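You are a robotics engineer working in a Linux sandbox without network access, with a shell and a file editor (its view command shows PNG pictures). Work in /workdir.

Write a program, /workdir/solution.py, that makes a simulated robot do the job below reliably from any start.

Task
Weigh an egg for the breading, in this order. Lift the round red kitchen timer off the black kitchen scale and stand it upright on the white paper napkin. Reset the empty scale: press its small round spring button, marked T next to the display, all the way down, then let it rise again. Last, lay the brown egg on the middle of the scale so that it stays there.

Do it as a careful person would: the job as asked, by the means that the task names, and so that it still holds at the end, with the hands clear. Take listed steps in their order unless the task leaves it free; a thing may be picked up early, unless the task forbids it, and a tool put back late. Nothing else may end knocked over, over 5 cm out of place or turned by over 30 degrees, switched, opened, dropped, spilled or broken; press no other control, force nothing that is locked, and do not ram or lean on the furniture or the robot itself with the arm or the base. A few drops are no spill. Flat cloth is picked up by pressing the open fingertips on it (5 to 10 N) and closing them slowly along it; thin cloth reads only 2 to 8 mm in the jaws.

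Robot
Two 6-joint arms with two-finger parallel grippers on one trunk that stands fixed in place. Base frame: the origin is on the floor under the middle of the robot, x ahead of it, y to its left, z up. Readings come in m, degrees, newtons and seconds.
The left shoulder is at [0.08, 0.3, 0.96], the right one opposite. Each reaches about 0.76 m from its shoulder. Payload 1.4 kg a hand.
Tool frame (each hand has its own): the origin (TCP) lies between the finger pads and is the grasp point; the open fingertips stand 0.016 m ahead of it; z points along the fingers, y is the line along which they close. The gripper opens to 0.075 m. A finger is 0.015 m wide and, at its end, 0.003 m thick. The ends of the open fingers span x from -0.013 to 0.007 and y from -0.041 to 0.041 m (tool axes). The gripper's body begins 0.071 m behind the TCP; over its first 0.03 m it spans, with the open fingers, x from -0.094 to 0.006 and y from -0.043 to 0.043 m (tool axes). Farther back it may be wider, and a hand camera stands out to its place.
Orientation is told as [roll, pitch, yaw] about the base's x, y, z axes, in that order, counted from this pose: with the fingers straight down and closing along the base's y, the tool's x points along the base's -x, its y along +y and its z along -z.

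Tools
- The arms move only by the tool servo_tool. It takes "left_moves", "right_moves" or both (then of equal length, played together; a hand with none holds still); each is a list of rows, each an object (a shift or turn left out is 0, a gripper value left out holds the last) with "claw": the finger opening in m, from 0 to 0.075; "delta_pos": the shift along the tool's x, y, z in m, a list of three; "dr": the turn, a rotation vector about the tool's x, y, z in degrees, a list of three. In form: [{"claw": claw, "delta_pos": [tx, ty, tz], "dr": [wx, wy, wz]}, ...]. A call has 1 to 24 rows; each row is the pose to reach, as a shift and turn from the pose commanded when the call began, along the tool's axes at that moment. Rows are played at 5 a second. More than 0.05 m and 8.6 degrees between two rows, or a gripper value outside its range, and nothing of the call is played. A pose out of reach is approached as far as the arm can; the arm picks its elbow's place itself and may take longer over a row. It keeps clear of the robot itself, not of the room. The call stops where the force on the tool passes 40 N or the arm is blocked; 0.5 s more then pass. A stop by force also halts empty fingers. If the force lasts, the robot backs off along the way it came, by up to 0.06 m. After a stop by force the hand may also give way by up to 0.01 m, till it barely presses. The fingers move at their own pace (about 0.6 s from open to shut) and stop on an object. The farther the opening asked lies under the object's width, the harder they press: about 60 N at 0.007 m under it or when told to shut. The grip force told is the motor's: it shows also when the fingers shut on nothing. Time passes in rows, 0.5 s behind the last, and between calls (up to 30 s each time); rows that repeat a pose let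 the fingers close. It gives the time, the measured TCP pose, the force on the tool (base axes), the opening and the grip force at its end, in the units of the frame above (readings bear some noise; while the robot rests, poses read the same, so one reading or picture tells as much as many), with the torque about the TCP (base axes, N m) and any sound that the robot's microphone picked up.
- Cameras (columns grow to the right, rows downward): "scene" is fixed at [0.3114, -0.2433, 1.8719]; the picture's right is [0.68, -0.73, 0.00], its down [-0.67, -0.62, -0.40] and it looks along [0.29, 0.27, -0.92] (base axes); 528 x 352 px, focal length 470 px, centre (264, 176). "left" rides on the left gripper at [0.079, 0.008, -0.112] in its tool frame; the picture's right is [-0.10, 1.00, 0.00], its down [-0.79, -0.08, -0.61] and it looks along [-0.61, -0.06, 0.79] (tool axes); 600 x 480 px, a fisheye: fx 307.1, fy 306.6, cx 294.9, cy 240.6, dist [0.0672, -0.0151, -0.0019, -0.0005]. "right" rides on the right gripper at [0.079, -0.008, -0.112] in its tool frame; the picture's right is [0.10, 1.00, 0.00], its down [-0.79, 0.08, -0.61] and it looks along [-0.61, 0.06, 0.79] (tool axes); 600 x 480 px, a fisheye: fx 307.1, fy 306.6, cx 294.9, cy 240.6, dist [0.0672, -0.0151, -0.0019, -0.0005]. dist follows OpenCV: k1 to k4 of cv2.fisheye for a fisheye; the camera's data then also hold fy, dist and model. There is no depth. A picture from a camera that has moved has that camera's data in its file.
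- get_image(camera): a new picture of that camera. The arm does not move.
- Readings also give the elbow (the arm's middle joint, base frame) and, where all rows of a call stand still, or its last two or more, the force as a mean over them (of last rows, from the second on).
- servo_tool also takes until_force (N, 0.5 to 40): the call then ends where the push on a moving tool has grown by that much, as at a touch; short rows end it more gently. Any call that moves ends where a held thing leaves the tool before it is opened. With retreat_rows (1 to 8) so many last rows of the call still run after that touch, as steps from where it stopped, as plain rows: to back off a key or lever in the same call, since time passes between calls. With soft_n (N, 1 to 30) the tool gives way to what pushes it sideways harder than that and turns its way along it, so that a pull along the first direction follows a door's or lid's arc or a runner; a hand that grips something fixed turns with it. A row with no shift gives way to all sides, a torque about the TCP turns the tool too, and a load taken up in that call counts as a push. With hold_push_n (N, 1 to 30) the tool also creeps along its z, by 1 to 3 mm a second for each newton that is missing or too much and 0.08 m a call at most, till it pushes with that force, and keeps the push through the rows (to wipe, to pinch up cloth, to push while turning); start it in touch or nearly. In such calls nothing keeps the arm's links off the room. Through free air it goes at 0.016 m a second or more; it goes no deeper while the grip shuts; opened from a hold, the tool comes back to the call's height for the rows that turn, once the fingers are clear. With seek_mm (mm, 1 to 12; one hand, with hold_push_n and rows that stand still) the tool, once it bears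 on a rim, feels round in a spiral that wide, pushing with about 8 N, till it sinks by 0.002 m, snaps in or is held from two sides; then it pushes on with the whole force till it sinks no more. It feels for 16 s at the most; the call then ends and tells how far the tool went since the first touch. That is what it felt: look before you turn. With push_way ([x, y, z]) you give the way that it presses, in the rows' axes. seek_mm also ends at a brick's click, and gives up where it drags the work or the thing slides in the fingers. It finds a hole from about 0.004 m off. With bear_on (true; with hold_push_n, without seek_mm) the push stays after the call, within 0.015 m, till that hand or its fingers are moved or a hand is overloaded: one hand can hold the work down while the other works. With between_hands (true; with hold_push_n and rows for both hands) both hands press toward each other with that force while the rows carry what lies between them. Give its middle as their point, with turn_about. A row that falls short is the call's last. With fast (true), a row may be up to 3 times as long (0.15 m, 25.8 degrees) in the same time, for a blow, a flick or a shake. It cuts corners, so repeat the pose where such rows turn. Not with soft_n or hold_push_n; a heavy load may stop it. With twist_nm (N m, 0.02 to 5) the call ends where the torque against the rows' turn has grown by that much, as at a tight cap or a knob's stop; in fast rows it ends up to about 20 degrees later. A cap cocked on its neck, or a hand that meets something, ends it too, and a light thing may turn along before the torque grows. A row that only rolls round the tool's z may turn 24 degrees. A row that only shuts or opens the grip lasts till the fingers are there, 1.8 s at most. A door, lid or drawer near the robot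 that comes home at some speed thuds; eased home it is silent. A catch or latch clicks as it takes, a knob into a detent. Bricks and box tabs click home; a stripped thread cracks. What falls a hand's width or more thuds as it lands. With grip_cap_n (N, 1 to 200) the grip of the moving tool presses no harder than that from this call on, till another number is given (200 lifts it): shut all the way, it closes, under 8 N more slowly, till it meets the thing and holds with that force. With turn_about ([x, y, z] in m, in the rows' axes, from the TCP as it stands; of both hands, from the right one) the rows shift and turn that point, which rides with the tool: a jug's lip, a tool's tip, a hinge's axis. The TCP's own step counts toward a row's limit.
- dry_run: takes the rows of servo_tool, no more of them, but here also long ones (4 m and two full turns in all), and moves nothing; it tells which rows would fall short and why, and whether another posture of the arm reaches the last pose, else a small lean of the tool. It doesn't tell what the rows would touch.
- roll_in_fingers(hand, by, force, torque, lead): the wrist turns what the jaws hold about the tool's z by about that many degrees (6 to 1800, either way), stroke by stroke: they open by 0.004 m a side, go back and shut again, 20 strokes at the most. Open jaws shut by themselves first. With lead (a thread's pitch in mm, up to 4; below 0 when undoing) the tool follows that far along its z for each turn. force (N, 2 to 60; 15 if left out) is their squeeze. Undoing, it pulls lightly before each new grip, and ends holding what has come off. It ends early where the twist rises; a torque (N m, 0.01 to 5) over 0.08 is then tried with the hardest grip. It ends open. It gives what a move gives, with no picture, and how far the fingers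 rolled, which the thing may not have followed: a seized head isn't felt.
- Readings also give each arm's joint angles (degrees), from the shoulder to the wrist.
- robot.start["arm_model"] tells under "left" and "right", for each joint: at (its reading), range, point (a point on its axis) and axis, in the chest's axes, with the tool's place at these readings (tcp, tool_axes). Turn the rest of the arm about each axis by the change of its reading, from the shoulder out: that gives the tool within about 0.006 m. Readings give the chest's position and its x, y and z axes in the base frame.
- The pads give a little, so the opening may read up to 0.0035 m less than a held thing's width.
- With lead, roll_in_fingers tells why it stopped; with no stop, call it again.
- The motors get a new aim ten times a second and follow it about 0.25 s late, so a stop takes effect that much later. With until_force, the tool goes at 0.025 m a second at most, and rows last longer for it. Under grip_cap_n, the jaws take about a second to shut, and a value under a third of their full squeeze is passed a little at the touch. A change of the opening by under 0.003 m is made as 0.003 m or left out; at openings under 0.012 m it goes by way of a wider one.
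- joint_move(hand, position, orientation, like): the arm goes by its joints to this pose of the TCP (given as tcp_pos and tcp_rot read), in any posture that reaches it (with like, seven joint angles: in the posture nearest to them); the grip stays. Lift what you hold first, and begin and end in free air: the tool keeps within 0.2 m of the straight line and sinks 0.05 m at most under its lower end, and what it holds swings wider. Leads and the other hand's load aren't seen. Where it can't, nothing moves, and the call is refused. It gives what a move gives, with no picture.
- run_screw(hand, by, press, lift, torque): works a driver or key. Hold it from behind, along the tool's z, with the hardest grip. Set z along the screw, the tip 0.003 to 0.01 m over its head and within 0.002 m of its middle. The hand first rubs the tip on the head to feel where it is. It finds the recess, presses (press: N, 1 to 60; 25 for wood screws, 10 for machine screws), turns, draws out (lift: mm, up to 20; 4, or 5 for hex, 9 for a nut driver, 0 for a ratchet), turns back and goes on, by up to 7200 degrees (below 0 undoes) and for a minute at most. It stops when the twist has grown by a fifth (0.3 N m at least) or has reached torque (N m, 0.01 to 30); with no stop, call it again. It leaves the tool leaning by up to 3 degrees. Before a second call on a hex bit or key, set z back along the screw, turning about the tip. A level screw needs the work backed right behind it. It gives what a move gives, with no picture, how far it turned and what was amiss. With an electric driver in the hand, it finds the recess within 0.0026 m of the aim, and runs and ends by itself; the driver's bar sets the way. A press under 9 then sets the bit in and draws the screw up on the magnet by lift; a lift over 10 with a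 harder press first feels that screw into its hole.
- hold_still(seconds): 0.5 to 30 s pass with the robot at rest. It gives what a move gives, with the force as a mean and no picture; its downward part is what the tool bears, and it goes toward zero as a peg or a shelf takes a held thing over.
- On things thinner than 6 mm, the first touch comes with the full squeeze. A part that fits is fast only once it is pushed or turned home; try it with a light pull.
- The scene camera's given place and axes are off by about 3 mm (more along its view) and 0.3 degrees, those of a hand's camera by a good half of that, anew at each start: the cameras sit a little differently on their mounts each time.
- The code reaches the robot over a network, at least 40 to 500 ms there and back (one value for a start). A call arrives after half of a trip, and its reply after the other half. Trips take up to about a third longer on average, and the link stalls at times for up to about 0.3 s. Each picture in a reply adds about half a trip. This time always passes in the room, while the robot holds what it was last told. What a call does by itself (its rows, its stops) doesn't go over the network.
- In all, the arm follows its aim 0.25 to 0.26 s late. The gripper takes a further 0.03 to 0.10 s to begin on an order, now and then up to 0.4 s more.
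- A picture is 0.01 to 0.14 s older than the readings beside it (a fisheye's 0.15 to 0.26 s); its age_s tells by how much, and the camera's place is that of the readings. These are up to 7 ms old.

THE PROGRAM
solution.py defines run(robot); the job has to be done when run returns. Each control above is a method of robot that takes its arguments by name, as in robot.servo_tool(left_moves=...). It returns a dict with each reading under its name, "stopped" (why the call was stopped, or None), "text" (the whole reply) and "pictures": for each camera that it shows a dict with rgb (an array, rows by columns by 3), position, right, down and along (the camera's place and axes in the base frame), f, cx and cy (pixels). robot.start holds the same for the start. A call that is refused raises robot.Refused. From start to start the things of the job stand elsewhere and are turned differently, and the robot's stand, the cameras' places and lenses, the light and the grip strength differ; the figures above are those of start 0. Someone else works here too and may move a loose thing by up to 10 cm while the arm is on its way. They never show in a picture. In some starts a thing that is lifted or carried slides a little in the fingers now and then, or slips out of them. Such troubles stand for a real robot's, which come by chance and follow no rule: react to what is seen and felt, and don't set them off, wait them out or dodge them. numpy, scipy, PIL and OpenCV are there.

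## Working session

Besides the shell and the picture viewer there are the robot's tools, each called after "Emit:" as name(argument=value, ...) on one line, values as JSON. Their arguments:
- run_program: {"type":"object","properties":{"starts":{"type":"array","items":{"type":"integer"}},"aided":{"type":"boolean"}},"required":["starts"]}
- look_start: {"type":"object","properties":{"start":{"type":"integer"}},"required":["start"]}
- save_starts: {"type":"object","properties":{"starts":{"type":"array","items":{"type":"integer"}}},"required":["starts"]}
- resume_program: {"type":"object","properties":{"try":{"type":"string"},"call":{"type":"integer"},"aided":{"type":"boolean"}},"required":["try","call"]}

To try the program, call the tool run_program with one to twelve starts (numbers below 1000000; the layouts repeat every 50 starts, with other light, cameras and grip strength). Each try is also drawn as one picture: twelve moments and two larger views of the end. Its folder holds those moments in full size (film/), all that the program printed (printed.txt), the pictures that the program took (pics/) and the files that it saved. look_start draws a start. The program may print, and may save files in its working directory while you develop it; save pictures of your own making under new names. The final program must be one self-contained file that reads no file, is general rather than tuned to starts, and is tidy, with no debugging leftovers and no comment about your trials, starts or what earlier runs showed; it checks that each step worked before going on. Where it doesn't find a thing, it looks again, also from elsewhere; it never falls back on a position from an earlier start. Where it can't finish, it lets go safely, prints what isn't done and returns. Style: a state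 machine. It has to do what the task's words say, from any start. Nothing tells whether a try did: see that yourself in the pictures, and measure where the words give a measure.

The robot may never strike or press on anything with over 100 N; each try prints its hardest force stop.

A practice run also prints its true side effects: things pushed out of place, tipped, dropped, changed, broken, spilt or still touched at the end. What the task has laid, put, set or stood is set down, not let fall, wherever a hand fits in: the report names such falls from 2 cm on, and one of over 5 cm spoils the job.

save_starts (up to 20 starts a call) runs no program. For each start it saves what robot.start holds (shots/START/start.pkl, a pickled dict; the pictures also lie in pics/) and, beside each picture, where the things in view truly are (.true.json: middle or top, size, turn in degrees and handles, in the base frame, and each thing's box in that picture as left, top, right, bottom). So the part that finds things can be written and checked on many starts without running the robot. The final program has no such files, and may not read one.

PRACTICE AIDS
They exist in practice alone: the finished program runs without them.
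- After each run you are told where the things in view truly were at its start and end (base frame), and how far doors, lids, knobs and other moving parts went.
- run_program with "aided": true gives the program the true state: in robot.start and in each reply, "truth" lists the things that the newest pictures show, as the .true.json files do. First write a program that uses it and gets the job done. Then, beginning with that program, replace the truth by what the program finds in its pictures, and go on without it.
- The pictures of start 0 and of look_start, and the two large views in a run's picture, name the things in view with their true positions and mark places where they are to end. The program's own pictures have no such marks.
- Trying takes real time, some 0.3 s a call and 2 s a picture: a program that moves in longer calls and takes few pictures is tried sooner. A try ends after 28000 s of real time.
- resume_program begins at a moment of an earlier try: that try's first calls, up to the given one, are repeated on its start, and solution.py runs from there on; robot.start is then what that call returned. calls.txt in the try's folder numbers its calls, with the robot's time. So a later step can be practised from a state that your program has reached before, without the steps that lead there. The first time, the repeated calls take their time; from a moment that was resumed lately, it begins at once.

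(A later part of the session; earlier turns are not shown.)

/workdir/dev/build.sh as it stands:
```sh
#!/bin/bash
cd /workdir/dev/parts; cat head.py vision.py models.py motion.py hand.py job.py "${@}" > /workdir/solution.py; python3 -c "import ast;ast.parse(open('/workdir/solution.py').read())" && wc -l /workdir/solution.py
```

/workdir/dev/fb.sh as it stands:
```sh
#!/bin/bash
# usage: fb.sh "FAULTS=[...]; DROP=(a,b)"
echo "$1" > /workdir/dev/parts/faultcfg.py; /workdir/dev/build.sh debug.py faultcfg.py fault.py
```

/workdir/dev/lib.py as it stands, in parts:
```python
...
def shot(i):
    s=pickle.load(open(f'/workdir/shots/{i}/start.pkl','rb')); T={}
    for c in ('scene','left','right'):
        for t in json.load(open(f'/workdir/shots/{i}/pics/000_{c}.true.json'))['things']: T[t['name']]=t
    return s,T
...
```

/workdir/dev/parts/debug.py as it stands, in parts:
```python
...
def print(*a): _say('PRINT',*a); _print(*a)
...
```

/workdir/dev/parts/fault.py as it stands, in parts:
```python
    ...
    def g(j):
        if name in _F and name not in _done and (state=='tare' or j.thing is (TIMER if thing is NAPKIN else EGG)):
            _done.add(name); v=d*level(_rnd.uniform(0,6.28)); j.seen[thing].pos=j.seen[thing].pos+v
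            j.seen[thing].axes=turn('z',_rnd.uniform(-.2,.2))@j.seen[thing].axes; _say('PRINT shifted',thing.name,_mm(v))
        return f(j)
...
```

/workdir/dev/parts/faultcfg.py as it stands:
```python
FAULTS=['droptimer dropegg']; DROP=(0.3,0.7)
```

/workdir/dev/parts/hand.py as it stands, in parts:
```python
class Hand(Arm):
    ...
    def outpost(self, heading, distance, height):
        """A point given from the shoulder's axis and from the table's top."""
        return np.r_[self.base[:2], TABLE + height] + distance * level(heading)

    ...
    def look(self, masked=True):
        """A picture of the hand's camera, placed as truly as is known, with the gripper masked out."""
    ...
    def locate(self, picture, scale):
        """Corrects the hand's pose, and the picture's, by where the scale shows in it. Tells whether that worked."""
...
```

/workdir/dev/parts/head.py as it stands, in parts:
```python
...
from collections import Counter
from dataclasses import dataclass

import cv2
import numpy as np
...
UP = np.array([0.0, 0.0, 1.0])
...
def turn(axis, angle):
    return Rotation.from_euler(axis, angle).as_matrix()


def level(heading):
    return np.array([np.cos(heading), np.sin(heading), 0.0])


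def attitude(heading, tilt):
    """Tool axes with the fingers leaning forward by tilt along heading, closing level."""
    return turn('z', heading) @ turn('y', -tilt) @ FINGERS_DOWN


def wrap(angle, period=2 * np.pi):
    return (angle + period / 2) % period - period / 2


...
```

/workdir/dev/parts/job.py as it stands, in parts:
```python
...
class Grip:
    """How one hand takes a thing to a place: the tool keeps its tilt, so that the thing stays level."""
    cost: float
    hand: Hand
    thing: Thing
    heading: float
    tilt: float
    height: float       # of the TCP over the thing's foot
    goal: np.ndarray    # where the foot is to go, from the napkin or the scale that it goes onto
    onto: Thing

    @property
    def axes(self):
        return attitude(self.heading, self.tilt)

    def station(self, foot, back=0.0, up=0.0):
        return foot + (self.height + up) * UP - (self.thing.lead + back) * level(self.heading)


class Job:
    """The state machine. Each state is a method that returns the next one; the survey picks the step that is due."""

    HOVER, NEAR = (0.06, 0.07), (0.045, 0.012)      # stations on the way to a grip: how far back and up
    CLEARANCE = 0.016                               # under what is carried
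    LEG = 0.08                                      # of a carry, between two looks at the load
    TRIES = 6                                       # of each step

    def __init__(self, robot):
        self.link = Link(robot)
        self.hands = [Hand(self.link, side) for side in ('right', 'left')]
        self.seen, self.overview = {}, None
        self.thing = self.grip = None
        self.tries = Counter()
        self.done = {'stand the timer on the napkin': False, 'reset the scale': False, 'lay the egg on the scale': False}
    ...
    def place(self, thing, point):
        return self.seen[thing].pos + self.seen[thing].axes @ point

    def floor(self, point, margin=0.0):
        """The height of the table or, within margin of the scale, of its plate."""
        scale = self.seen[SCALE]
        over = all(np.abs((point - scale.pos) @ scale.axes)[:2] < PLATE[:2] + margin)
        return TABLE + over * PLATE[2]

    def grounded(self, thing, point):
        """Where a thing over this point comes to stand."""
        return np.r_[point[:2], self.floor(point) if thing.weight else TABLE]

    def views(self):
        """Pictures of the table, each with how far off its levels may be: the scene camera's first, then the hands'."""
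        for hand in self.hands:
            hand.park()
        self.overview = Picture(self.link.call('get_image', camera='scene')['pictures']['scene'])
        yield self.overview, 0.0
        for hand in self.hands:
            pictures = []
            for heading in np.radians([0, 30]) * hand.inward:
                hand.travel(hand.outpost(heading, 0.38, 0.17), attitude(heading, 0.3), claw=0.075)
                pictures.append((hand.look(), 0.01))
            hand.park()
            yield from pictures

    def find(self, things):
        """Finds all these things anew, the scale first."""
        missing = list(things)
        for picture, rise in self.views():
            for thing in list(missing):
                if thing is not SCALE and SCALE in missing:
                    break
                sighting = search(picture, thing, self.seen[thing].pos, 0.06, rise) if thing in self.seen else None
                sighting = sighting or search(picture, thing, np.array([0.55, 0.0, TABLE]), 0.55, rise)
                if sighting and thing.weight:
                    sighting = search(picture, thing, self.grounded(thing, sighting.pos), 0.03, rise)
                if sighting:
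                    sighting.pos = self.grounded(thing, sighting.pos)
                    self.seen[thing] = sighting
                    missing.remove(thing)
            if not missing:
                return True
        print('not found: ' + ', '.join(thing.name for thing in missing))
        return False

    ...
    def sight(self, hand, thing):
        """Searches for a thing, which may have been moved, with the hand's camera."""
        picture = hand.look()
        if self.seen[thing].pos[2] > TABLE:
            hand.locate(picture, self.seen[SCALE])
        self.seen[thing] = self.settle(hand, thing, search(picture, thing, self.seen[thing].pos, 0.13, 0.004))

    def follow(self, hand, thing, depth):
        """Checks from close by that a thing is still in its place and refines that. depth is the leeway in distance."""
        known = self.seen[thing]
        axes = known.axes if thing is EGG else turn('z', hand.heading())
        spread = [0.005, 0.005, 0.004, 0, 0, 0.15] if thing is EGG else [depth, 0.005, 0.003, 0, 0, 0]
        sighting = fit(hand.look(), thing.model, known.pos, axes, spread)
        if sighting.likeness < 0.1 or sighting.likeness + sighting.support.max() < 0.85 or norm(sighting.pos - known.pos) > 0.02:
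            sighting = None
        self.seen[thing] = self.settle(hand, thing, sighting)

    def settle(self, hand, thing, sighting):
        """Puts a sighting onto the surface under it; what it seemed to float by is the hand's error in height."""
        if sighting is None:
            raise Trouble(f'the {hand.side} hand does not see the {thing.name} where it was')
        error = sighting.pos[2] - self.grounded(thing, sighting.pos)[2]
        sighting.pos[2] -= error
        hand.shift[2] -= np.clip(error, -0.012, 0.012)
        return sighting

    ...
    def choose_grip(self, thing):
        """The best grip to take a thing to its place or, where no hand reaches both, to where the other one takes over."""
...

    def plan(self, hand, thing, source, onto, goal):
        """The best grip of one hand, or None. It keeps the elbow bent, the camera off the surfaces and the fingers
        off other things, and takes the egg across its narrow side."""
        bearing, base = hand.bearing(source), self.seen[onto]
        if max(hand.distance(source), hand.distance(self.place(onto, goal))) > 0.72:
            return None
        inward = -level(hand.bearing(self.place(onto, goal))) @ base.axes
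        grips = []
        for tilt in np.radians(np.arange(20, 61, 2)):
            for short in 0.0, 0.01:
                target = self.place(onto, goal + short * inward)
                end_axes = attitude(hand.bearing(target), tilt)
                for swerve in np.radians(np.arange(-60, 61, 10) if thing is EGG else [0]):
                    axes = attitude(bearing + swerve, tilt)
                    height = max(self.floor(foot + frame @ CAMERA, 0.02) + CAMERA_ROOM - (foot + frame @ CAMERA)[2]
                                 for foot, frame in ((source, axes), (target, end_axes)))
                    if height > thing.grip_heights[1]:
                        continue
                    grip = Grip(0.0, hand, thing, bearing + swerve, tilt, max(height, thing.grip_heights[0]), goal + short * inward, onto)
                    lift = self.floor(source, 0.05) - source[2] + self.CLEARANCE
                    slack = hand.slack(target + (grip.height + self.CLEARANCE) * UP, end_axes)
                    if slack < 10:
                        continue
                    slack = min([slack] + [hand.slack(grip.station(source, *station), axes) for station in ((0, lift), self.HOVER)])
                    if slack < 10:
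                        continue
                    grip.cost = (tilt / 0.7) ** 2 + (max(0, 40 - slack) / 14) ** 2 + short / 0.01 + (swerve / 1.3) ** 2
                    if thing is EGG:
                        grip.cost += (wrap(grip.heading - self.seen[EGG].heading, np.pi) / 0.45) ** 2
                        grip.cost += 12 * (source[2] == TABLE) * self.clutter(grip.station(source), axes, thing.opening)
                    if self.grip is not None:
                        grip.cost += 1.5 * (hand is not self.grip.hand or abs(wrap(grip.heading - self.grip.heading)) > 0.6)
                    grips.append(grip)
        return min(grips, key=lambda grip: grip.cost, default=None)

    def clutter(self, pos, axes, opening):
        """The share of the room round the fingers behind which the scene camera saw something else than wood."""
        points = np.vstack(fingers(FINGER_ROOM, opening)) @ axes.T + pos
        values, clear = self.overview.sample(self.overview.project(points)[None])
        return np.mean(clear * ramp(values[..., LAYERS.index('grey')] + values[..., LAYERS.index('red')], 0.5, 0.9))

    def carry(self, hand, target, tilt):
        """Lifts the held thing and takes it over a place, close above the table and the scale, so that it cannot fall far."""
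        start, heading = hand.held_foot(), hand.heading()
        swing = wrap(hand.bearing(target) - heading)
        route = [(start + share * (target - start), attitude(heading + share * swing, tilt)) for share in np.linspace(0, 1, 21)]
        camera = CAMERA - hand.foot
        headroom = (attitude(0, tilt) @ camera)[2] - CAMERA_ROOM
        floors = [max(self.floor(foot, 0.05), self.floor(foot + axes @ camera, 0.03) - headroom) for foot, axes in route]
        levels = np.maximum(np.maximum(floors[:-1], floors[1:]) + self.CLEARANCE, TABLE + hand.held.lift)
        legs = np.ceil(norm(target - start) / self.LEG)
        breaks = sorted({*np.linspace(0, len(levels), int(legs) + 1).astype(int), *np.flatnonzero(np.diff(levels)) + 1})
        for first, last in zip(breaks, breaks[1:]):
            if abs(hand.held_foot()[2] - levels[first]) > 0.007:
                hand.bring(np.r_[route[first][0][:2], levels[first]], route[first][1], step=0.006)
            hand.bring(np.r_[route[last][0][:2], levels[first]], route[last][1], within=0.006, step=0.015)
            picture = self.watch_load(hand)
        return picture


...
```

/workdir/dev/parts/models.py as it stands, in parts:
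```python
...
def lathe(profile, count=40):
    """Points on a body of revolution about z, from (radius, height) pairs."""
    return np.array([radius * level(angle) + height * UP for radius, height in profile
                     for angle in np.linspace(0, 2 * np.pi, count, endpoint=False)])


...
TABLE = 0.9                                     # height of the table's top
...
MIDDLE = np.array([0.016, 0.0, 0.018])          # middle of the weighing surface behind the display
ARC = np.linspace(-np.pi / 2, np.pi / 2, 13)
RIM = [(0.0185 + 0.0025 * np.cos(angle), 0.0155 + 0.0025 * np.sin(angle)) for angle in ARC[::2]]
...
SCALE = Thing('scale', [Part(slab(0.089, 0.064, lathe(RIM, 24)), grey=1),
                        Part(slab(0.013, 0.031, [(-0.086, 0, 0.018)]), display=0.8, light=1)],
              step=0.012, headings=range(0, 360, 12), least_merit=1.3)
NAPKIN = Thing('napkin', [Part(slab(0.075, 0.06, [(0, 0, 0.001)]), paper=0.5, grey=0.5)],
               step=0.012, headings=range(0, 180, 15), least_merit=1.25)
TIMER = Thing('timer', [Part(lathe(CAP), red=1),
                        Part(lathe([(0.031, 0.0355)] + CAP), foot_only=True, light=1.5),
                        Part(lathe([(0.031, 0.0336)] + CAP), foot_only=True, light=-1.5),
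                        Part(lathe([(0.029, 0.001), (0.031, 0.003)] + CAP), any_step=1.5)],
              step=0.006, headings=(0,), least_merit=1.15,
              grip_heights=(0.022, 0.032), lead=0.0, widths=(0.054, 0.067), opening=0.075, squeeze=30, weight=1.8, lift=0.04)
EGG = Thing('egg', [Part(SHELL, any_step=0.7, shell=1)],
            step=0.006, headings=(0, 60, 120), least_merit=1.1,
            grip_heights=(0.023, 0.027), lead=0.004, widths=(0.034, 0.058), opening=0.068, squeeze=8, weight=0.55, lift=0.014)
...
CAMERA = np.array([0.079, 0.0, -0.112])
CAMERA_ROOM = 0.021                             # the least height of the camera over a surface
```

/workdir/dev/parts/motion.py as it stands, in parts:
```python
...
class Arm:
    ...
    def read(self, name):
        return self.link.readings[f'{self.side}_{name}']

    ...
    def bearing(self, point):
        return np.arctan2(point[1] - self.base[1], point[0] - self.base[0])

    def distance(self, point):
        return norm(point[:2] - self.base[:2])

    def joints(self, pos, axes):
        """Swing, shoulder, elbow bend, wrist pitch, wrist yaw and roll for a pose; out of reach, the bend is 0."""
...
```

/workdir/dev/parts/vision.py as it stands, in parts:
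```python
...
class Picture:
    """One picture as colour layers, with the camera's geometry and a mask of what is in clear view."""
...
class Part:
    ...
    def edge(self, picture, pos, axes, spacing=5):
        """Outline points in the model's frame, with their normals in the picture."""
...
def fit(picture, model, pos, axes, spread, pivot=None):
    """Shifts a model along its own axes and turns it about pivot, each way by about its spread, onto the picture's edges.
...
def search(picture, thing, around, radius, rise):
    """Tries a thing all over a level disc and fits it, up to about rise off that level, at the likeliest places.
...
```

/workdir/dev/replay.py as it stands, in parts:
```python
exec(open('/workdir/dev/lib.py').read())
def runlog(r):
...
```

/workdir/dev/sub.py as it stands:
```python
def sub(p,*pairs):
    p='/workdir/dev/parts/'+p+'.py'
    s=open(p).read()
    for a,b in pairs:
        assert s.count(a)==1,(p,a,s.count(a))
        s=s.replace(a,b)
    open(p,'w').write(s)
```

```bash
cd /workdir; cat > /tmp/e.py <<'EOF'
exec(open('dev/sub.py').read())
sub('vision',("""    @property
    def merit(self):""","""    @property
    def lean(self):
        \"\"\"The turn from upright to how it stands.\"\"\"
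        return self.axes @ turn('z', -self.heading)

    @property
    def slope(self):
        return norm(self.axes[:2, 2])

    @property
    def merit(self):"""))
sub('models',("ARC = np","FOOT_RADIUS = 0.029                             # of the timer\nARC = np"),
 ("lathe([(0.029, 0.001), (0.031","lathe([(FOOT_RADIUS, 0.001), (0.031"))
sub('job',
("""    \"\"\"How one hand takes a thing to a place: the tool keeps its tilt, so that the thing stays level.\"\"\"
    cost: float
    hand: Hand
    thing: Thing
    heading: float
    tilt: float
    height: float       # of the TCP over the thing's foot
    goal: np.ndarray    # where the foot is to go, from the napkin or the scale that it goes onto
    onto: Thing

    @property
    def axes(self):
        return attitude(self.heading, self.tilt)

    def station(self, foot, back=0.0, up=0.0):
        return foot + (self.height + up) * UP - (self.thing.lead + back) * level(self.heading)
""","""    \"\"\"How one hand takes a thing to a place. The tool keeps its tilt, so that the thing is set down level.\"\"\"
    hand: Hand
    thing: Thing
    lean: np.ndarray    # of the thing as it is taken
    heading: float
    tilt: float
    onto: Thing
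    goal: np.ndarray    # where the foot is to go, in the frame of what it goes onto
    height: float = 0   # of the TCP over the thing's foot
    cost: float = 0

    @property
    def axes(self):
        return self.lean @ attitude(self.heading, self.tilt)

    def station(self, foot, back=0.0, up=0.0):
        return foot + self.height * self.lean[:, 2] + up * UP - (self.thing.lead + back) * level(self.heading)
"""),
("""    def grounded(self, thing, point):
        \"\"\"Where a thing over this point comes to stand.\"\"\"
        return np.r_[point[:2], self.floor(point) if thing.weight else TABLE]
""","""    def grounded(self, thing, sighting):
        \"\"\"Where a thing that is seen so has its foot. One that leans has its rim on the table.\"\"\"
        if thing.weight and sighting.slope < self.LEANING:
            return np.r_[sighting.pos[:2], self.floor(sighting.pos)]
        return np.r_[sighting.pos[:2], TABLE + FOOT_RADIUS * sighting.slope]
"""),
("self.grounded(thing, sighting.pos), 0.03","self.grounded(thing, sighting), 0.03"),
("sighting.pos = self.grounded(thing, sighting.pos)","sighting.pos = self.grounded(thing, sighting)"),
("self.grounded(thing, sighting.pos)[2]","self.grounded(thing, sighting)[2]"),
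("    TRIES = 6 ","    LEANING = 0.15                                  # the slope from which a thing is taken to lean\n    TRIES = 6 "),
("""        \"\"\"Searches for a thing, which may have been moved, with the hand's camera.\"\"\"
        picture = hand.look()
        if self.seen[thing].pos[2] > TABLE:
            hand.locate(picture, self.seen[SCALE])
        self.seen[thing] = self.settle(hand, thing, search(picture, thing, self.seen[thing].pos, 0.13, 0.004))
""","""        \"\"\"Searches with the hand's camera for a thing that may have been moved, or lean on the scale's edge.\"\"\"
        picture, known = hand.look(), self.seen[thing]
        if known.pos[2] > TABLE:
            hand.locate(picture, self.seen[SCALE])
        sighting = search(picture, thing, known.pos, 0.13, 0.004)
        if thing is TIMER:
            start = sighting or known
            cap = start.pos + 0.055 * start.axes[:, 2]
            free = fit(picture, thing.model, start.pos, start.axes, [0.006, 0.006, 0.006, 0.25, 0.25, 0], pivot=cap)
            if free.merit > 1.5 and self.LEANING < free.slope < 0.7:
                sighting = free
        self.seen[thing] = self.settle(hand, thing, sighting)
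"""),
("known.axes if thing is EGG else turn('z', hand.heading())","known.axes if thing is EGG else known.lean @ turn('z', hand.heading())"),
("hand.outpost(heading, 0.38, 0.17), attitude(heading, 0.3)","hand.outpost(heading, 0.38, 0.15), attitude(heading, 0.35)"),
("""        legs = np.ceil(norm(target - start) / self.LEG)
        breaks = sorted({*np.linspace(0, len(levels), int(legs) + 1).astype(int),""","""        legs = int(norm(target - start) / self.LEG) + 1
        breaks = sorted({*np.linspace(0, len(levels), legs + 1).astype(int),"""),
)
s=open('dev/parts/job.py').read()
a=s.index("    def plan(self"); b=s.index("    def clutter(")
s=s[:a]+'''    def plan(self, hand, thing, source, onto, goal):
        """The best grip of one hand, or None. The goal may be met a little short, where that spares the arm."""
        target = self.place(onto, goal)
        if max(hand.distance(source), hand.distance(target)) > 0.72:
            return None
        inward = -level(hand.bearing(target)) @ self.seen[onto].axes
        swerves = np.radians(np.arange(-60, 61, 10) if thing is EGG else [0])
        grips = []
        for tilt, short, swerve in product(np.radians(np.arange(20, 61, 2)), (0.0, 0.01), swerves):
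            heading = hand.bearing(source) + swerve
            grip = Grip(hand, thing, self.seen[thing].lean, heading, tilt, onto, goal + short * inward)
            grip.height = self.least_height(grip, source)
            grip.cost = self.rate(grip, source) + short / 0.01 + (swerve / 1.3) ** 2
            if np.isfinite(grip.cost):
                grips.append(grip)
        return min(grips, key=lambda grip: grip.cost, default=None)

    def least_height(self, grip, source):
        """How high the thing must be gripped to keep the camera off the surfaces at both ends of the way."""
        target = self.place(grip.onto, grip.goal)
        cameras = source + grip.axes @ CAMERA, target + attitude(grip.hand.bearing(target), grip.tilt) @ CAMERA
        rooms = CAMERA_ROOM * (1 + self.seen[grip.thing].slope), CAMERA_ROOM
        return max(grip.thing.grip_heights[0], *(self.floor(camera, 0.02) + room - camera[2]
                                                 for camera, room in zip(cameras, rooms)))

    def rate(self, grip, source):
        """What speaks against a grip: a flat hand, a stretched elbow, a change of plan and, for the egg, fingers that
        close aslant or come near other things. Infinite where it can't be done."""
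        hand, thing, target = grip.hand, grip.thing, self.place(grip.onto, grip.goal)
        if grip.height > thing.grip_heights[1]:
            return np.inf
        lift = self.floor(source, 0.05) - source[2] + self.CLEARANCE
        poses = [(target + (grip.height + self.CLEARANCE) * UP, attitude(hand.bearing(target), grip.tilt)),
                 (grip.station(source, 0, lift), grip.axes), (grip.station(source, *self.HOVER), grip.axes)]
        slack = np.inf
        for pos, axes in poses:
            slack = min(slack, hand.slack(pos, axes))
            if slack < 10:
                return np.inf
        cost = (grip.tilt / 0.7) ** 2 + (max(0, 40 - slack) / 14) ** 2
        if thing is EGG:
            cost += (wrap(grip.heading - self.seen[EGG].heading, np.pi) / 0.45) ** 2
            cost += 12 * (source[2] == TABLE) * self.clutter(grip.station(source), grip.axes, thing.opening)
        if self.grip is not None:
            cost += 1.5 * (hand is not self.grip.hand or abs(wrap(grip.heading - self.grip.heading)) > 0.6)
        return cost

'''+s[b:]
open('dev/parts/job.py','w').write(s)
sub('head',("from dataclasses import dataclass\n","from dataclasses import dataclass\nfrom itertools import product\n"))
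EOF
python3 /tmp/e.py; cat > dev/t20.py <<'EOF'
exec(open('/workdir/dev/lib.py').read())
s,T=shot(0)
class R: start=s
j=Job(R())
for h in j.hands:
    for hd in np.radians([0,30])*h.inward:
        print(np.degrees(h.joints(h.outpost(hd,0.38,0.15),attitude(hd,0.35))))
j.overview=Picture(s['pictures']['scene'])
j.views=lambda:iter([(j.overview,0.0)])
print(j.find([SCALE,NAPKIN,TIMER,EGG]))
for t in TIMER,EGG:
    t0=time.process_time(); g=j.choose_grip(t); print(g.hand.side,np.degrees([g.heading,g.tilt]),g.height,g.cost,time.process_time()-t0)
EOF
python3 dev/t20.py; dev/fb.sh "FAULTS=['droptimer']; DROP=(0.33,0.55)"
```

```text
[-0.  17.5 54.3 88.2  0.   0. ]
[30.  17.5 54.3 88.2  0.   0. ]
[-0.  17.5 54.3 88.2  0.   0. ]
[-30.   17.5  54.3  88.2   0.    0. ]
True
right [28.8 50. ] 0.022 1.5551034271799458 0.011096913999999902
left [52.3 48. ] 0.023 2.0086971532298112 0.13038778100000004
1142 /workdir/solution.py
```

Emit:
run_program(starts=[51,53,56,55,59,57], aided=true)

```text
start 51: the program ran to its end; ended at 191 s after 118 calls; force stops 0; side effects: none; picture: runs/015_start51/film.png
truly, at the start (base frame, m): kitchen timer middle [0.61, 0.0, 0.935], turned -90.0 degrees; paper napkin middle [0.568, -0.222, 0.901], its own corners [[0.479, -0.19, 0.9], [0.56, -0.316, 0.9], [0.56, -0.316, 0.901], [0.479, -0.19, 0.901]], 54% lying open; kitchen scale tare button middle [0.504, -0.055, 0.919], slid to -0.0 (shut 0.0, open 0.002); egg middle [0.634, 0.274, 0.921], turned 153.0 degrees; kitchen scale pan top [0.608, 0.0, 0.918], turned -90.0 degrees; kitchen scale middle [0.59, 0.0, 0.909], turned -90.0 degrees; small ramekin middle [0.695, 0.475, 0.923], turned -90.0 degrees; dial middle [0.61, 0.0, 0.966], turned to 0.0 degrees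 (shut 0.0, open 355.0)
truly, at the end (base frame, m): kitchen timer middle [0.571, -0.215, 0.918], turned -111.0 degrees; paper napkin middle [0.572, -0.217, 0.901], its own corners [[0.486, -0.179, 0.9], [0.557, -0.31, 0.9], [0.557, -0.31, 0.901], [0.486, -0.179, 0.901]], 54% lying open; kitchen scale tare button middle [0.504, -0.055, 0.919], slid to -0.0 (shut 0.0, open 0.002); egg middle [0.595, -0.003, 0.937], turned 155.0 degrees; kitchen scale pan top [0.608, 0.0, 0.918], turned -90.0 degrees; dial middle [0.571, -0.215, 0.949], turned to 0.0 degrees (shut 0.0, open 355.0)
truly, parts that move: kitchen scale tare button slides from 0 (shut) to 2 (open) mm: -0 at the start, -0 to 2 on the way, -0 at the end; dial turns from 0 (shut) to 355 (open) degrees: 0 at the start, 0 to 1.6 on the way, 0 at the end
FAULT droptimer
put: the right arm was stopped: let fall
The job is done.
su take pu re su take pu su tare su take pu su co su

start 53: the program ran to its end; ended at 151 s after 100 calls; force stops 0; side effects: none; picture: runs/015_start53/film.png
truly, at the start (base frame, m): kitchen timer middle [0.56, 0.0, 0.935], turned -90.0 degrees; paper napkin middle [0.518, -0.222, 0.901], its own corners [[0.429, -0.19, 0.9], [0.51, -0.316, 0.9], [0.51, -0.316, 0.901], [0.429, -0.19, 0.901]], 54% lying open; kitchen scale tare button middle [0.454, -0.055, 0.919], slid to -0.0 (shut 0.0, open 0.002); egg middle [0.521, 0.133, 0.921], turned 55.0 degrees; kitchen scale pan top [0.558, 0.0, 0.918], turned -90.0 degrees; dial middle [0.56, 0.0, 0.966], turned to 0.0 degrees (shut 0.0, open 355.0); kitchen scale middle [0.54, 0.0, 0.909], turned -90.0 degrees; small ramekin middle [0.645, 0.475, 0.923], turned -90.0 degrees; rectangular dish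 middle [0.722, 0.253, 0.934], turned -90.0 degrees; fork middle [0.69, 0.395, 0.911], turned -4.0 degrees; tongs middle [0.639, -0.612, 0.915], turned -92.0 degrees
truly, at the end (base frame, m): kitchen timer middle [0.525, -0.221, 0.918], turned -112.0 degrees; paper napkin middle [0.528, -0.218, 0.901], its own corners [[0.436, -0.194, 0.9], [0.529, -0.312, 0.9], [0.529, -0.312, 0.901], [0.437, -0.194, 0.901]], 54% lying open; kitchen scale tare button middle [0.454, -0.055, 0.919], slid to -0.0 (shut 0.0, open 0.002); egg middle [0.565, 0.001, 0.937], turned -22.0 degrees; kitchen scale pan top [0.558, 0.0, 0.918], turned -90.0 degrees; dial middle [0.525, -0.221, 0.949], turned to 0.0 degrees (shut 0.0, open 355.0); tongs middle [0.639, -0.612, 0.915], turned -92.0 degrees
truly, parts that move: kitchen scale tare button slides from 0 (shut) to 2 (open) mm: -0 at the start, -0 to 2 on the way, -0 at the end; dial turns from 0 (shut) to 355 (open) degrees: 0 at the start, 0 to 0 on the way, 0 at the end
FAULT droptimer
put: the right arm was stopped: let fall
The job is done.
su take pu re su take pu su tare su take pu su co su

start 56: the program ran to its end; ended at 165 s after 113 calls; force stops 0; side effects: none; picture: runs/015_start56/film.png
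truly, at the start (base frame, m): kitchen timer middle [0.61, 0.0, 0.935], turned -90.0 degrees; paper napkin middle [0.568, -0.222, 0.901], its own corners [[0.479, -0.19, 0.9], [0.56, -0.316, 0.9], [0.56, -0.316, 0.901], [0.479, -0.19, 0.901]], 54% lying open; kitchen scale tare button middle [0.504, -0.055, 0.919], slid to -0.0 (shut 0.0, open 0.002); egg middle [0.517, 0.218, 0.921], turned 90.0 degrees; kitchen scale pan top [0.608, 0.0, 0.918], turned -90.0 degrees; kitchen scale middle [0.59, 0.0, 0.909], turned -90.0 degrees; small ramekin middle [0.695, 0.475, 0.923], turned -90.0 degrees; dial middle [0.61, 0.0, 0.966], turned to 0.0 degrees (shut 0.0, open 355.0)
truly, at the end (base frame, m): kitchen timer middle [0.566, -0.224, 0.918], turned -112.0 degrees; paper napkin middle [0.568, -0.223, 0.901], its own corners [[0.479, -0.191, 0.9], [0.561, -0.317, 0.9], [0.561, -0.317, 0.901], [0.479, -0.191, 0.901]], 54% lying open; kitchen scale tare button middle [0.504, -0.054, 0.919], slid to -0.0 (shut 0.0, open 0.002); egg middle [0.603, 0.006, 0.938], turned 133.0 degrees; kitchen scale pan top [0.608, 0.002, 0.918], turned -90.0 degrees; dial middle [0.566, -0.224, 0.949], turned to 0.0 degrees (shut 0.0, open 355.0)
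truly, parts that move: kitchen scale tare button slides from 0 (shut) to 2 (open) mm: -0 at the start, -0 to 2 on the way, -0 at the end; dial turns from 0 (shut) to 355 (open) degrees: 0 at the start, 0 to 0 on the way, 0 at the end
FAULT droptimer
put: the right arm was stopped: let fall
The job is done.
su take pu re su take pu su tare su take pu su co su

start 55: the program ran to its end; ended at 167 s after 115 calls; force stops 0; side effects: none; picture: runs/015_start55/film.png
truly, at the start (base frame, m): kitchen timer middle [0.56, 0.05, 0.935], turned -90.0 degrees; paper napkin middle [0.518, -0.172, 0.901], its own corners [[0.429, -0.14, 0.9], [0.51, -0.266, 0.9], [0.51, -0.266, 0.901], [0.429, -0.14, 0.901]], 54% lying open; kitchen scale tare button middle [0.454, -0.005, 0.919], slid to -0.0 (shut 0.0, open 0.002); egg middle [0.499, 0.35, 0.921], turned -33.0 degrees; kitchen scale pan top [0.558, 0.05, 0.918], turned -90.0 degrees; dial middle [0.56, 0.05, 0.966], turned to 0.0 degrees (shut 0.0, open 355.0); kitchen scale middle [0.54, 0.05, 0.909], turned -90.0 degrees; small ramekin middle [0.645, 0.525, 0.923], turned -90.0 degrees; rectangular dish middle [0.722, 0.303, 0.934], turned -90.0 degrees; tongs middle [0.639, -0.562, 0.915], turned -92.0 degrees; fork middle [0.69, 0.445, 0.911], turned -4.0 degrees
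truly, at the end (base frame, m): kitchen timer middle [0.52, -0.176, 0.918], turned -104.0 degrees; paper napkin middle [0.521, -0.171, 0.901], its own corners [[0.432, -0.142, 0.9], [0.518, -0.265, 0.9], [0.518, -0.265, 0.901], [0.432, -0.142, 0.901]], 54% lying open; kitchen scale tare button middle [0.454, -0.005, 0.919], slid to -0.0 (shut 0.0, open 0.002); egg middle [0.558, 0.048, 0.937], turned -40.0 degrees; kitchen scale pan top [0.558, 0.05, 0.918], turned -90.0 degrees; dial middle [0.52, -0.176, 0.949], turned to 0.0 degrees (shut 0.0, open 355.0); tongs middle [0.639, -0.562, 0.915], turned -92.0 degrees; small ramekin middle [0.645, 0.525, 0.923], turned -90.0 degrees
truly, parts that move: kitchen scale tare button slides from 0 (shut) to 2 (open) mm: -0 at the start, -0 to 2 on the way, -0 at the end; dial turns from 0 (shut) to 355 (open) degrees: 0 at the start, 0 to 0 on the way, 0 at the end
FAULT droptimer
put: the right arm was stopped: let fall
The job is done.
su take pu re su take pu su tare su take pu su co su

start 59: the program ran to its end; ended at 173 s after 104 calls; force stops 0; side effects: none; picture: runs/015_start59/film.png
truly, at the start (base frame, m): kitchen timer middle [0.56, 0.1, 0.935], turned -90.0 degrees; paper napkin middle [0.518, -0.122, 0.901], its own corners [[0.429, -0.09, 0.9], [0.51, -0.216, 0.9], [0.51, -0.216, 0.901], [0.429, -0.09, 0.901]], 54% lying open; kitchen scale tare button middle [0.454, 0.045, 0.919], slid to -0.0 (shut 0.0, open 0.002); egg middle [0.507, 0.39, 0.921], turned 20.0 degrees; kitchen scale pan top [0.558, 0.1, 0.918], turned -90.0 degrees; dial middle [0.56, 0.1, 0.966], turned to 0.0 degrees (shut 0.0, open 355.0); kitchen scale middle [0.54, 0.1, 0.909], turned -90.0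 degrees; tongs middle [0.639, -0.512, 0.915], turned -92.0 degrees; rectangular dish middle [0.722, 0.353, 0.934], turned -90.0 degrees; small ramekin middle [0.645, 0.575, 0.923], turned -90.0 degrees
truly, at the end (base frame, m): kitchen timer middle [0.517, -0.121, 0.918], turned -100.0 degrees; paper napkin middle [0.518, -0.122, 0.901], its own corners [[0.429, -0.09, 0.9], [0.51, -0.216, 0.9], [0.51, -0.216, 0.901], [0.429, -0.09, 0.901]], 54% lying open; kitchen scale tare button middle [0.454, 0.045, 0.919], slid to -0.0 (shut 0.0, open 0.002); egg middle [0.572, 0.097, 0.937], turned -29.0 degrees; kitchen scale pan top [0.558, 0.1, 0.918], turned -90.0 degrees; tongs middle [0.639, -0.512, 0.915], turned -92.0 degrees; small ramekin middle [0.645, 0.575, 0.923], turned -90.0 degrees
truly, parts that move: kitchen scale tare button slides from 0 (shut) to 2 (open) mm: -0 at the start, -0 to 2 on the way, -0 at the end; dial turns from 0 (shut) to 355 (open) degrees: 0 at the start, 0 to 1.2 on the way, 0 at the end
FAULT droptimer
put: the left arm was stopped: let fall
The job is done.
su take pu re su take pu su tare su take pu su co su

start 57: the program ran to its end; ended at 182 s after 105 calls; force stops 0; side effects: none; picture: runs/015_start57/film.png
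truly, at the start (base frame, m): kitchen timer middle [0.61, 0.05, 0.935], turned -90.0 degrees; paper napkin middle [0.568, -0.172, 0.901], its own corners [[0.479, -0.14, 0.9], [0.56, -0.266, 0.9], [0.56, -0.266, 0.901], [0.479, -0.14, 0.901]], 54% lying open; kitchen scale tare button middle [0.504, -0.005, 0.919], slid to -0.0 (shut 0.0, open 0.002); egg middle [0.604, 0.202, 0.921], turned -32.0 degrees; kitchen scale pan top [0.608, 0.05, 0.918], turned -90.0 degrees; kitchen scale middle [0.59, 0.05, 0.909], turned -90.0 degrees; dial middle [0.61, 0.05, 0.966], turned to 0.0 degrees (shut 0.0, open 355.0)
truly, at the end (base frame, m): kitchen timer middle [0.567, -0.172, 0.918], turned -90.0 degrees; paper napkin middle [0.568, -0.172, 0.901], its own corners [[0.479, -0.14, 0.9], [0.56, -0.266, 0.9], [0.56, -0.266, 0.901], [0.479, -0.14, 0.901]], 54% lying open; kitchen scale tare button middle [0.504, -0.005, 0.919], slid to -0.0 (shut 0.0, open 0.002); egg middle [0.619, 0.049, 0.937], turned -30.0 degrees; kitchen scale pan top [0.608, 0.05, 0.918], turned -90.0 degrees
truly, parts that move: kitchen scale tare button slides from 0 (shut) to 2 (open) mm: -0 at the start, -0 to 2 on the way, -0 at the end; dial turns from 0 (shut) to 355 (open) degrees: 0 at the start, 0 to 0 on the way, 0 at the end
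FAULT droptimer
put: the right arm was stopped: let fall
The job is done.
su take pu re su take pu su tare su take pu su co su
```

```bash
cd /workdir; python3 dev/sumr.py 015; for s in 51 53 56 55 59 57; do grep -E 'seize' runs/015_start$s/trace.txt | sed -n 2p; done; awk '/drop at/{f=1} f' runs/015_start53/trace.txt | cut -c1-200 | sed -n 12,62p
```

```text
015_start51 minbend9 maxerr28 r:tilt44/hd29/w0.0608 r:tilt24/hd21/w0.0608 l:tilt50/hd-32/w0.0418 Tmoved#12:31@93>77
      PRINT FAULT droptimer
      PRINT drop at [ 0.578 -0.118  0.937]
      PRINT put: the right arm was stopped: let fall
015_start53 minbend34 maxerr9 r:tilt28/hd30/w0.061 r:tilt20/hd21/w0.0612 l:tilt40/hd40/w0.042 Tmoved#8:64@149>72
      PRINT FAULT droptimer
      PRINT drop at [ 0.516 -0.127  0.936]
      PRINT put: the right arm was stopped: let fall
015_start55 minbend35 maxerr5 r:tilt34/hd34/w0.061 r:tilt24/hd25/w0.0614 l:tilt34/hd-22/w0.0414 Tmoved#9:36@89>77 Tmoved#10:18@77>76
      PRINT FAULT droptimer
      PRINT drop at [ 0.518 -0.098  0.938]
      PRINT put: the right arm was stopped: let fall
015_start56 minbend36 maxerr9 r:tilt54/hd29/w0.0605 r:tilt38/hd20/w0.0607 l:tilt54/hd-71/w0.0432 
      PRINT FAULT droptimer
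      PRINT drop at [ 0.594 -0.099  0.936]
      PRINT put: the right arm was stopped: let fall
015_start57 minbend13 maxerr39 r:tilt58/hd32/w0.0602 r:tilt30/hd26/w0.061 l:tilt46/hd-30/w0.042 
      PRINT FAULT droptimer
      PRINT drop at [ 0.587 -0.046  0.935]
      PRINT put: the right arm was stopped: let fall
015_start59 minbend33 maxerr8 l:tilt46/hd-22/w0.0611 r:tilt38/hd34/w0.0609 l:tilt28/hd23/w0.0423 Tmoved#23:16@68>80
      PRINT FAULT droptimer
      PRINT drop at [0.54  0.007 0.94 ]
      PRINT put: the left arm was stopped: let fall
    seize 0.0608 [12.2, 0.0, 21.2] timer@[0.574, -0.108, 0.927] y-100.0 t24
    seize 0.0612 [10.5, -0.3, 18.0] timer@[0.512, -0.127, 0.918] y-101.0 t1
    seize 0.0607 [15.5, -0.5, 17.7] timer@[0.584, -0.123, 0.918] y-101.0 t1
    seize 0.0614 [6.4, 2.1, 20.7] timer@[0.514, -0.077, 0.918] y-94.0 t1
    seize 0.0609 [13.1, 0.1, 16.9] timer@[0.529, 0.022, 0.935] y-88.0 t0
    seize 0.061 [12.6, 1.1, 20.6] timer@[0.586, -0.053, 0.928] y-76.0 t28
    search timer [0.5147, -0.1241, 0.9] hd0 like0.99 sup[100, 8, 0, 58] n[24, 12, 11, 24] timer@[0.511, -0.128, 0.918] y-102.0 t1
STATE take 42.7
    grip right cost0.3 hd21 tilt20 h0.022 goal[0.0, 0.0, 0.0] napkin
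    grip right cost0.3 hd21 tilt20 h0.022 goal[0.0, 0.0, 0.0] napkin
  #30 t47.3 go right [0.423, -0.159, 1.03] err[0.6, 1.0, 0.5] bend57 tilt20 hd21 op0.0749 
  #31 t48.9 go right [0.459, -0.146, 0.992] err[-0.2, -0.1, 0.7] bend55 tilt20 hd22 op0.0749 
    search timer [0.5109, -0.1243, 0.9014] hd0 like0.90 sup[100, 59, 65, 54] n[48, 22, 23, 67] timer@[0.511, -0.128, 0.918] y-102.0 t1
    grip right cost0.3 hd21 tilt20 h0.022 goal[0.0, 0.0, 0.0] napkin
    search timer [0.5107, -0.1244, 0.9004] hd0 like0.90 sup[100, 59, 61, 55] n[48, 22, 23, 67] timer@[0.511, -0.128, 0.918] y-102.0 t1
  #35 t52.9 go right [0.469, -0.141, 0.934] err[-1.7, 0.6, 1.7] bend65 tilt20 hd22 op0.0749 
    follow [0.513, -0.1212, 0.897] hd22 like0.89 sup[100, 52, 80, 56] n[53, 25, 25, 81] timer@[0.511, -0.128, 0.918] y-102.0 t1
  #37 t55.4 go right [0.513, -0.121, 0.922] err[-7.8, -2.7, 2.6] bend47 tilt18 hd22 op0.0749 
    follow [0.5132, -0.1217, 0.9009] hd22 like0.56 sup[79, 97, 79, 57] n[70, 34, 33, 103] timer@[0.511, -0.128, 0.918] y-102.0 t1
  #39 t56.5 go right [0.513, -0.122, 0.922] err[-3.8, -3.0, 1.1] bend48 tilt19 hd22 op0.0749 
    follow [0.5136, -0.1227, 0.9] hd22 like0.57 sup[76, 94, 88, 54] n[67, 32, 32, 92] timer@[0.511, -0.128, 0.918] y-102.0 t1
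    seize 0.0612 [10.5, -0.3, 18.0] timer@[0.512, -0.127, 0.918] y-101.0 t1
STATE put 58.2
  #42 t60.7 go right [0.517, -0.121, 0.96] err[7.2, 2.4, 0.9] bend35 tilt23 hd21 op0.0612 timer@[0.519, -0.123, 0.958] y-101.0 t2
  #43 t62.5 go right [0.522, -0.169, 0.96] err[-5.3, -0.4, -1.8] bend40 tilt19 hd16 op0.0612 timer@[0.511, -0.172, 0.956] y-106.0 t2
    load [10.5, -0.3, 18.0] [0.5132, -0.171, 0.9383] [0.5154, -0.1683, 0.9385] hd16 like0.44 sup[53, 100, 100, 55] n[49, 24, 24, 65] timer@[0.511, -0.172, 0.956] y-106.0 t2
  #45 t64.8 go right [0.528, -0.217, 0.96] err[0.2, 1.6, -1.6] bend43 tilt20 hd10 op0.0612 timer@[0.523, -0.218, 0.956] y-112.0 t1
    load [8.4, 0.7, 19.1] [0.5264, -0.2147, 0.9381] [0.5258, -0.2151, 0.9385] hd10 like0.47 sup[55, 100, 100, 55] n[50, 23, 24, 65] timer@[0.523, -0.218, 0.956] y-112.0 t1
    search napkin [0.5297, -0.215, 0.9029] hd129 like0.70 sup[100] n[136] napkin@[0.528, -0.218, 0.901] yNone tNone
  #47 push err[0.6, 0.3, 1.0] z0.9303 F[-8.6, -1.2, -3.3] timer@[0.526, -0.218, 0.93] y-112.0 t0
  #48 push err[2.8, 1.6, 5.8] z0.9321 F[8.0, 1.9, -0.2] timer@[0.529, -0.218, 0.931] y-112.0 t1
  #52 t74.0 go right [0.486, -0.223, 0.956] err[2.9, 0.1, 0.3] bend62 tilt20 hd10 op0.075 
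STATE survey 74.0
  #53 t75.9 go right [0.447, -0.231, 1.03] err[1.1, -0.3, 1.0] bend55 tilt20 hd10 op0.075 
  #54 t79.3 go right [0.244, -0.484, 1.05] err[-2.3, 2.9, -0.9] bend77 tilt14 hd-45 op0.075 
    search scale [0.5429, 0.0037, 0.9] hd1 like0.89 sup[100, 100] n[61, 24] scale@[0.54, 0.0, 0.909] y-90.0 t0
    search napkin [0.534, -0.2134, 0.9] hd128 like0.79 sup[100] n[41] napkin@[0.528, -0.218, 0.901] yNone tNone
    search timer [0.5293, -0.2174, 0.9] hd0 like0.98 sup[100, 0, 75, 62] n[24, 12, 12, 24] timer@[0.525, -0.221, 0.918] y-112.0 t0
    search timer [0.5292, -0.218, 0.9] hd0 like0.98 sup[100, 0, 75, 62] n[24, 12, 12, 24] timer@[0.525, -0.221, 0.918] y-112.0 t0
STATE tare 79.3
  #56 t84.1 go right [0.411, -0.081, 1.03] err[-0.1, 0.3, 1.3] bend47 tilt21 hd32 op0.0 
  #57 t86.1 go right [0.456, -0.053, 0.977] err[1.3, -0.0, 1.5] bend41 tilt20 hd32 op0.0 
    locate True shift[-0.2, 2.5, 2.5] twist[1.2, -0.6, 1.6] [0.5411, 0.0063, 0.8973] hd1 like0.83 sup[100, 100] n[120, 44]
  #59 t87.4 go right [0.456, -0.053, 0.947] err[-0.9, 0.9, -2.4] bend52 tilt19 hd32 op0.0 
    locate True shift[-0.5, 1.6, 1.7] twist[1.4, 0.0, 1.6] [0.5434, 0.0051, 0.9019] hd1 like0.71 sup[100, 100] n[116, 44]
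     TEXT 61 heard: click
  #61 push err[0.5, -1.7, 6.4] z0.9351 F[4.1, 4.0, 9.4] 0.002
  #62 push err[-0.8, -0.5, 14.9] z0.9346 F[-0.1, 0.7, 7.7] 0.002
  #63 t92.5 go right [0.455, -0.053, 0.964] err[1.4, -1.3, 0.3] bend47 tilt20 hd32 op0.0 
STATE survey 92.5
  #64 t94.3 go right [0.407, -0.085, 1.03] err[1.2, 0.6, -0.6] bend52 tilt20 hd32 op0.0 
  #65 t98.5 go right [0.244, -0.484, 1.05] err[-0.2, 0.3, -1.0] bend79 tilt14 hd-45 op0.0 
    search scale [0.543, 0.0039, 0.9] hd1 like0.89 sup[100, 100] n[61, 24] scale@[0.54, 0.0, 0.909] y-90.0 t0
    search napkin [0.534, -0.2133, 0.9] hd128 like0.79 sup[100] n[41] napkin@[0.528, -0.218, 0.901] yNone tNone
    search timer [0.529, -0.2175, 0.9] hd0 like0.98 sup[100, 0, 75, 62] n[24, 12, 12, 24] timer@[0.525, -0.221, 0.918] y-112.0 t0
    search timer [0.529, -0.2175, 0.9] hd0 like0.98 sup[100, 0, 75, 62] n[24, 12, 12, 24] timer@[0.525, -0.221, 0.918] y-112.0 t0
    search egg [0.523, 0.1349, 0.9] hd50 like0.95 sup[100] n[24] egg@[0.521, 0.133, 0.921] y55.0 t0
```

```bash
cd /workdir; for s in 51 57; do echo == $s; python3 - <<EOF
import re,numpy as np
L=open('runs/015_start$s/trace.txt').read().split('\n')
show=set()
for i,l in enumerate(L):
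    if ' go ' in l and (np.linalg.norm(eval(re.search(r'err(\[.*?\])',l).group(1)))>12 or int(re.search(r'bend(-?\d+)',l).group(1))<15): show|=set(range(i-4,i+3))
for i in sorted(show): print(i,L[i][:190])
EOF
done
```

```text
== 51
66   #44 t72.9 go right [0.576, -0.114, 0.932] err[2.6, -0.4, 3.7] bend43 tilt40 hd23 op0.0747 
67     follow [0.5757, -0.1051, 0.9106] hd23 like0.61 sup[54, 100, 96, 47] n[62, 29, 30, 80] timer@[0.573, -0.107, 0.927] y-100.0 t24
68     seize 0.0608 [12.2, 0.0, 21.2] timer@[0.574, -0.108, 0.927] y-100.0 t24
69 STATE put 75.0
70   #47 t77.7 go right [0.578, -0.104, 0.964] err[-26.1, -8.8, -0.6] bend15 tilt24 hd23 op0.0608 timer@[0.547, -0.108, 0.959] y-97.0 t1
71   #48 t79.7 go right [0.576, -0.163, 0.964] err[-3.6, -0.4, -1.4] bend9 tilt24 hd16 op0.0608 timer@[0.564, -0.156, 0.957] y-104.0 t1
72     load [12.2, 0.0, 21.2] [0.5697, -0.1645, 0.9386] [0.57, -0.1643, 0.9395] hd16 like0.42 sup[54, 100, 100, 59] n[48, 23, 23, 65] timer@[0.564, -0.156, 0.957] y-104.0 t1
73   #51 t83.5 go right [0.574, -0.223, 0.964] err[-1.8, 0.8, -0.6] bend25 tilt24 hd9 op0.0608 timer@[0.566, -0.214, 0.959] y-110.0 t1
== 57
55   #36 t68.2 go right [0.579, -0.057, 0.933] err[-0.3, 0.0, 1.1] bend40 tilt48 hd29 op0.075 
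56     follow [0.5771, -0.0443, 0.9136] hd29 like0.66 sup[65, 100, 100, 56] n[62, 29, 30, 91] timer@[0.586, -0.052, 0.928] y-76.0 t28
57     seize 0.061 [12.6, 1.1, 20.6] timer@[0.586, -0.053, 0.928] y-76.0 t28
58 STATE put 70.4
59   #39 t73.3 go right [0.578, -0.045, 0.964] err[-35.2, -17.5, 0.2] bend14 tilt30 hd29 op0.061 timer@[0.55, -0.062, 0.96] y-76.0 t1
60   #40 t75.3 go right [0.571, -0.109, 0.964] err[-8.6, -4.1, -0.4] bend13 tilt30 hd21 op0.061 timer@[0.568, -0.111, 0.959] y-83.0 t1
61     load [12.6, 1.1, 20.6] [0.5613, -0.1127, 0.9396] [0.5602, -0.1123, 0.9407] hd21 like0.45 sup[51, 100, 100, 65] n[49, 23, 23, 65] timer@[0.568, -0.111, 0.959] y-83.0 t1
62   #42 t78.3 go right [0.564, -0.174, 0.964] err[-0.1, -0.4, -1.9] bend32 tilt30 hd14 op0.061 timer@[0.571, -0.171, 0.958] y-90.0 t1
```

```bash
cd /workdir; python3 - <<'EOF'
import re,glob,numpy as np
for d in sorted(glob.glob('runs/01[2-5]_*')):
    L=open(d+'/trace.txt').read().split('\n'); seq=[]; out=[]
    for l in L:
        m=re.search(r'push err(\[.*?\]) z([\d.]+) F(\[.*?\]) (timer|egg)@(\[.*?\])',l)
        if m: seq.append((eval(m.group(1))[2],float(m.group(2)),eval(m.group(5))[2],m.group(4),eval(m.group(3))[2]))
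        elif seq:
            rest=0.918 if seq[0][3]=='timer' else 0.938
            out.append(seq[0][3][0]+':'+' '.join(f"{e:.0f}/{(t-rest)*1e3:.0f}" for e,z,t,n,f in seq)); seq=[]
    print(d[5:],' | '.join(out))
EOF
```

```text
012_start10 t:1/10 -3/4 1/5 2/3 3/1 6/0 | e:4/14 -1/5 1/5 -0/1 2/0 5/0
012_start11 t:0/8 0/4 0/2 2/1 5/1 | e:-3/4 -2/2 -0/1 3/1 5/1
012_start13 t:-3/3 -2/1 1/0 3/0 6/1 | e:-0/7 2/7 -1/1 0/0 4/0
012_start14 t:1/8 0/4 2/3 2/0 6/1 | e:0/10 2/10 2/6 -0/1 2/1 5/1
012_start15 t:-1/7 1/5 2/4 2/1 5/1 | e:-3/5 -0/5 1/3 2/0 4/0
012_start16 t:0/9 -0/5 -0/2 2/1 4/1 | e:-3/5 -1/4 -1/0 1/0 3/0 6/0
012_start2 t:3/10 3/8 3/5 2/1 5/1 | e:-5/4 -4/2 -2/1 1/1 3/1 7/1
012_start4 t:0/13 0/11 1/8 1/5 4/5 | e:-3/6 -3/4 0/3 1/1 3/1 5/1
012_start5 t:-2/7 -4/2 -1/1 1/1 4/1 | e:-3/4 -2/3 0/1 3/1 5/1
012_start52 t:2/10 1/7 1/4 1/1 4/0 | e:-3/3 -4/1 -0/1 3/1 4/0 8/0
012_start7 t:-0/7 1/6 2/3 3/1 5/1 | e:-5/4 -4/2 -1/1 1/0 3/0 6/0
012_start8 t:-1/7 0/6 1/4 2/1 4/1 | e:-4/5 -4/2 -2/1 0/1 3/1 6/0
013_start102 t:3/10 2/6 2/2 4/2 | e:-0/10 3/6 -1/0 2/0 4/0 12/5 | e:4/12 -2/2 -1/0 1/0 4/0
013_start17 t:7/13 -0/4 3/4 5/3 | e:-3/7 -2/6 -3/2 -1/1 2/1 5/1
013_start19 t:1/9 0/6 1/3 1/1 4/0 | e:-4/7 -3/5 -4/1 -0/2 2/1 4/1 6/1
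013_start2 t:3/8 2/5 2/1 4/1 | e:-6/2 -4/1 -0/1 2/1 5/1 | e:-2/7 0/5 -2/1 1/1 4/0
013_start52 t:1/10 1/7 1/4 1/1 4/1 | e:-6/1 -3/1 -1/1 2/1 6/1 | e:-2/7 -1/4 -2/0 0/0 3/0 6/0
013_start57 t:-2/3 0/1 2/1 5/0 | e:-4/5 -2/5 1/4 0/1 3/1 6/1
013_start58 t:-1/7 0/5 1/4 3/2 5/2 | e:-6/2 -4/1 -1/1 1/1 4/1
013_start62 t:1/10 2/8 0/3 3/3 4/1 7/1 | e:-6/3 -3/3 -2/1 -0/1 3/1 6/1
014_start50 t:1/10 1/7 2/4 2/1 4/1 | e:-5/3 -4/1 -1/0 0/-1 3/-1 6/-1
014_start51 
014_start53 
014_start54 t:-3/8 -0/8 -0/5 -0/2 2/2 5/1 | e:-1/5 0/4 -1/-1 2/-1 5/-1
014_start55 t:1/11 -0/6 -0/3 1/1 3/1 6/1 | e:-3/5 -3/2 -3/-1 -0/-1 3/-1 6/-1
014_start56 
015_start51 t:-1/10 -2/7 -4/2 -2/1 1/1 4/0 5/0 8/0 | e:-4/4 -3/3 -2/1 1/1 4/1
015_start53 t:1/12 6/13 | e:-2/7 -5/0 -2/0 1/0 4/0
015_start55 t:-1/11 -2/7 -0/7 -1/3 1/2 2/1 5/1 | e:-4/4 -1/4 1/3 0/-1 2/-1 5/-1
015_start56 t:2/10 1/6 4/5 3/3 4/1 7/0 | e:0/9 0/6 -2/1 2/2 3/1 6/1
015_start57 t:-2/9 1/8 -1/4 -0/1 1/1 4/0 | e:-4/4 -3/3 -3/1 1/1 4/1
015_start59 t:-0/9 1/7 1/4 2/2 4/0 | e:-0/7 0/4 -0/1 3/1 4/1 7/1
```

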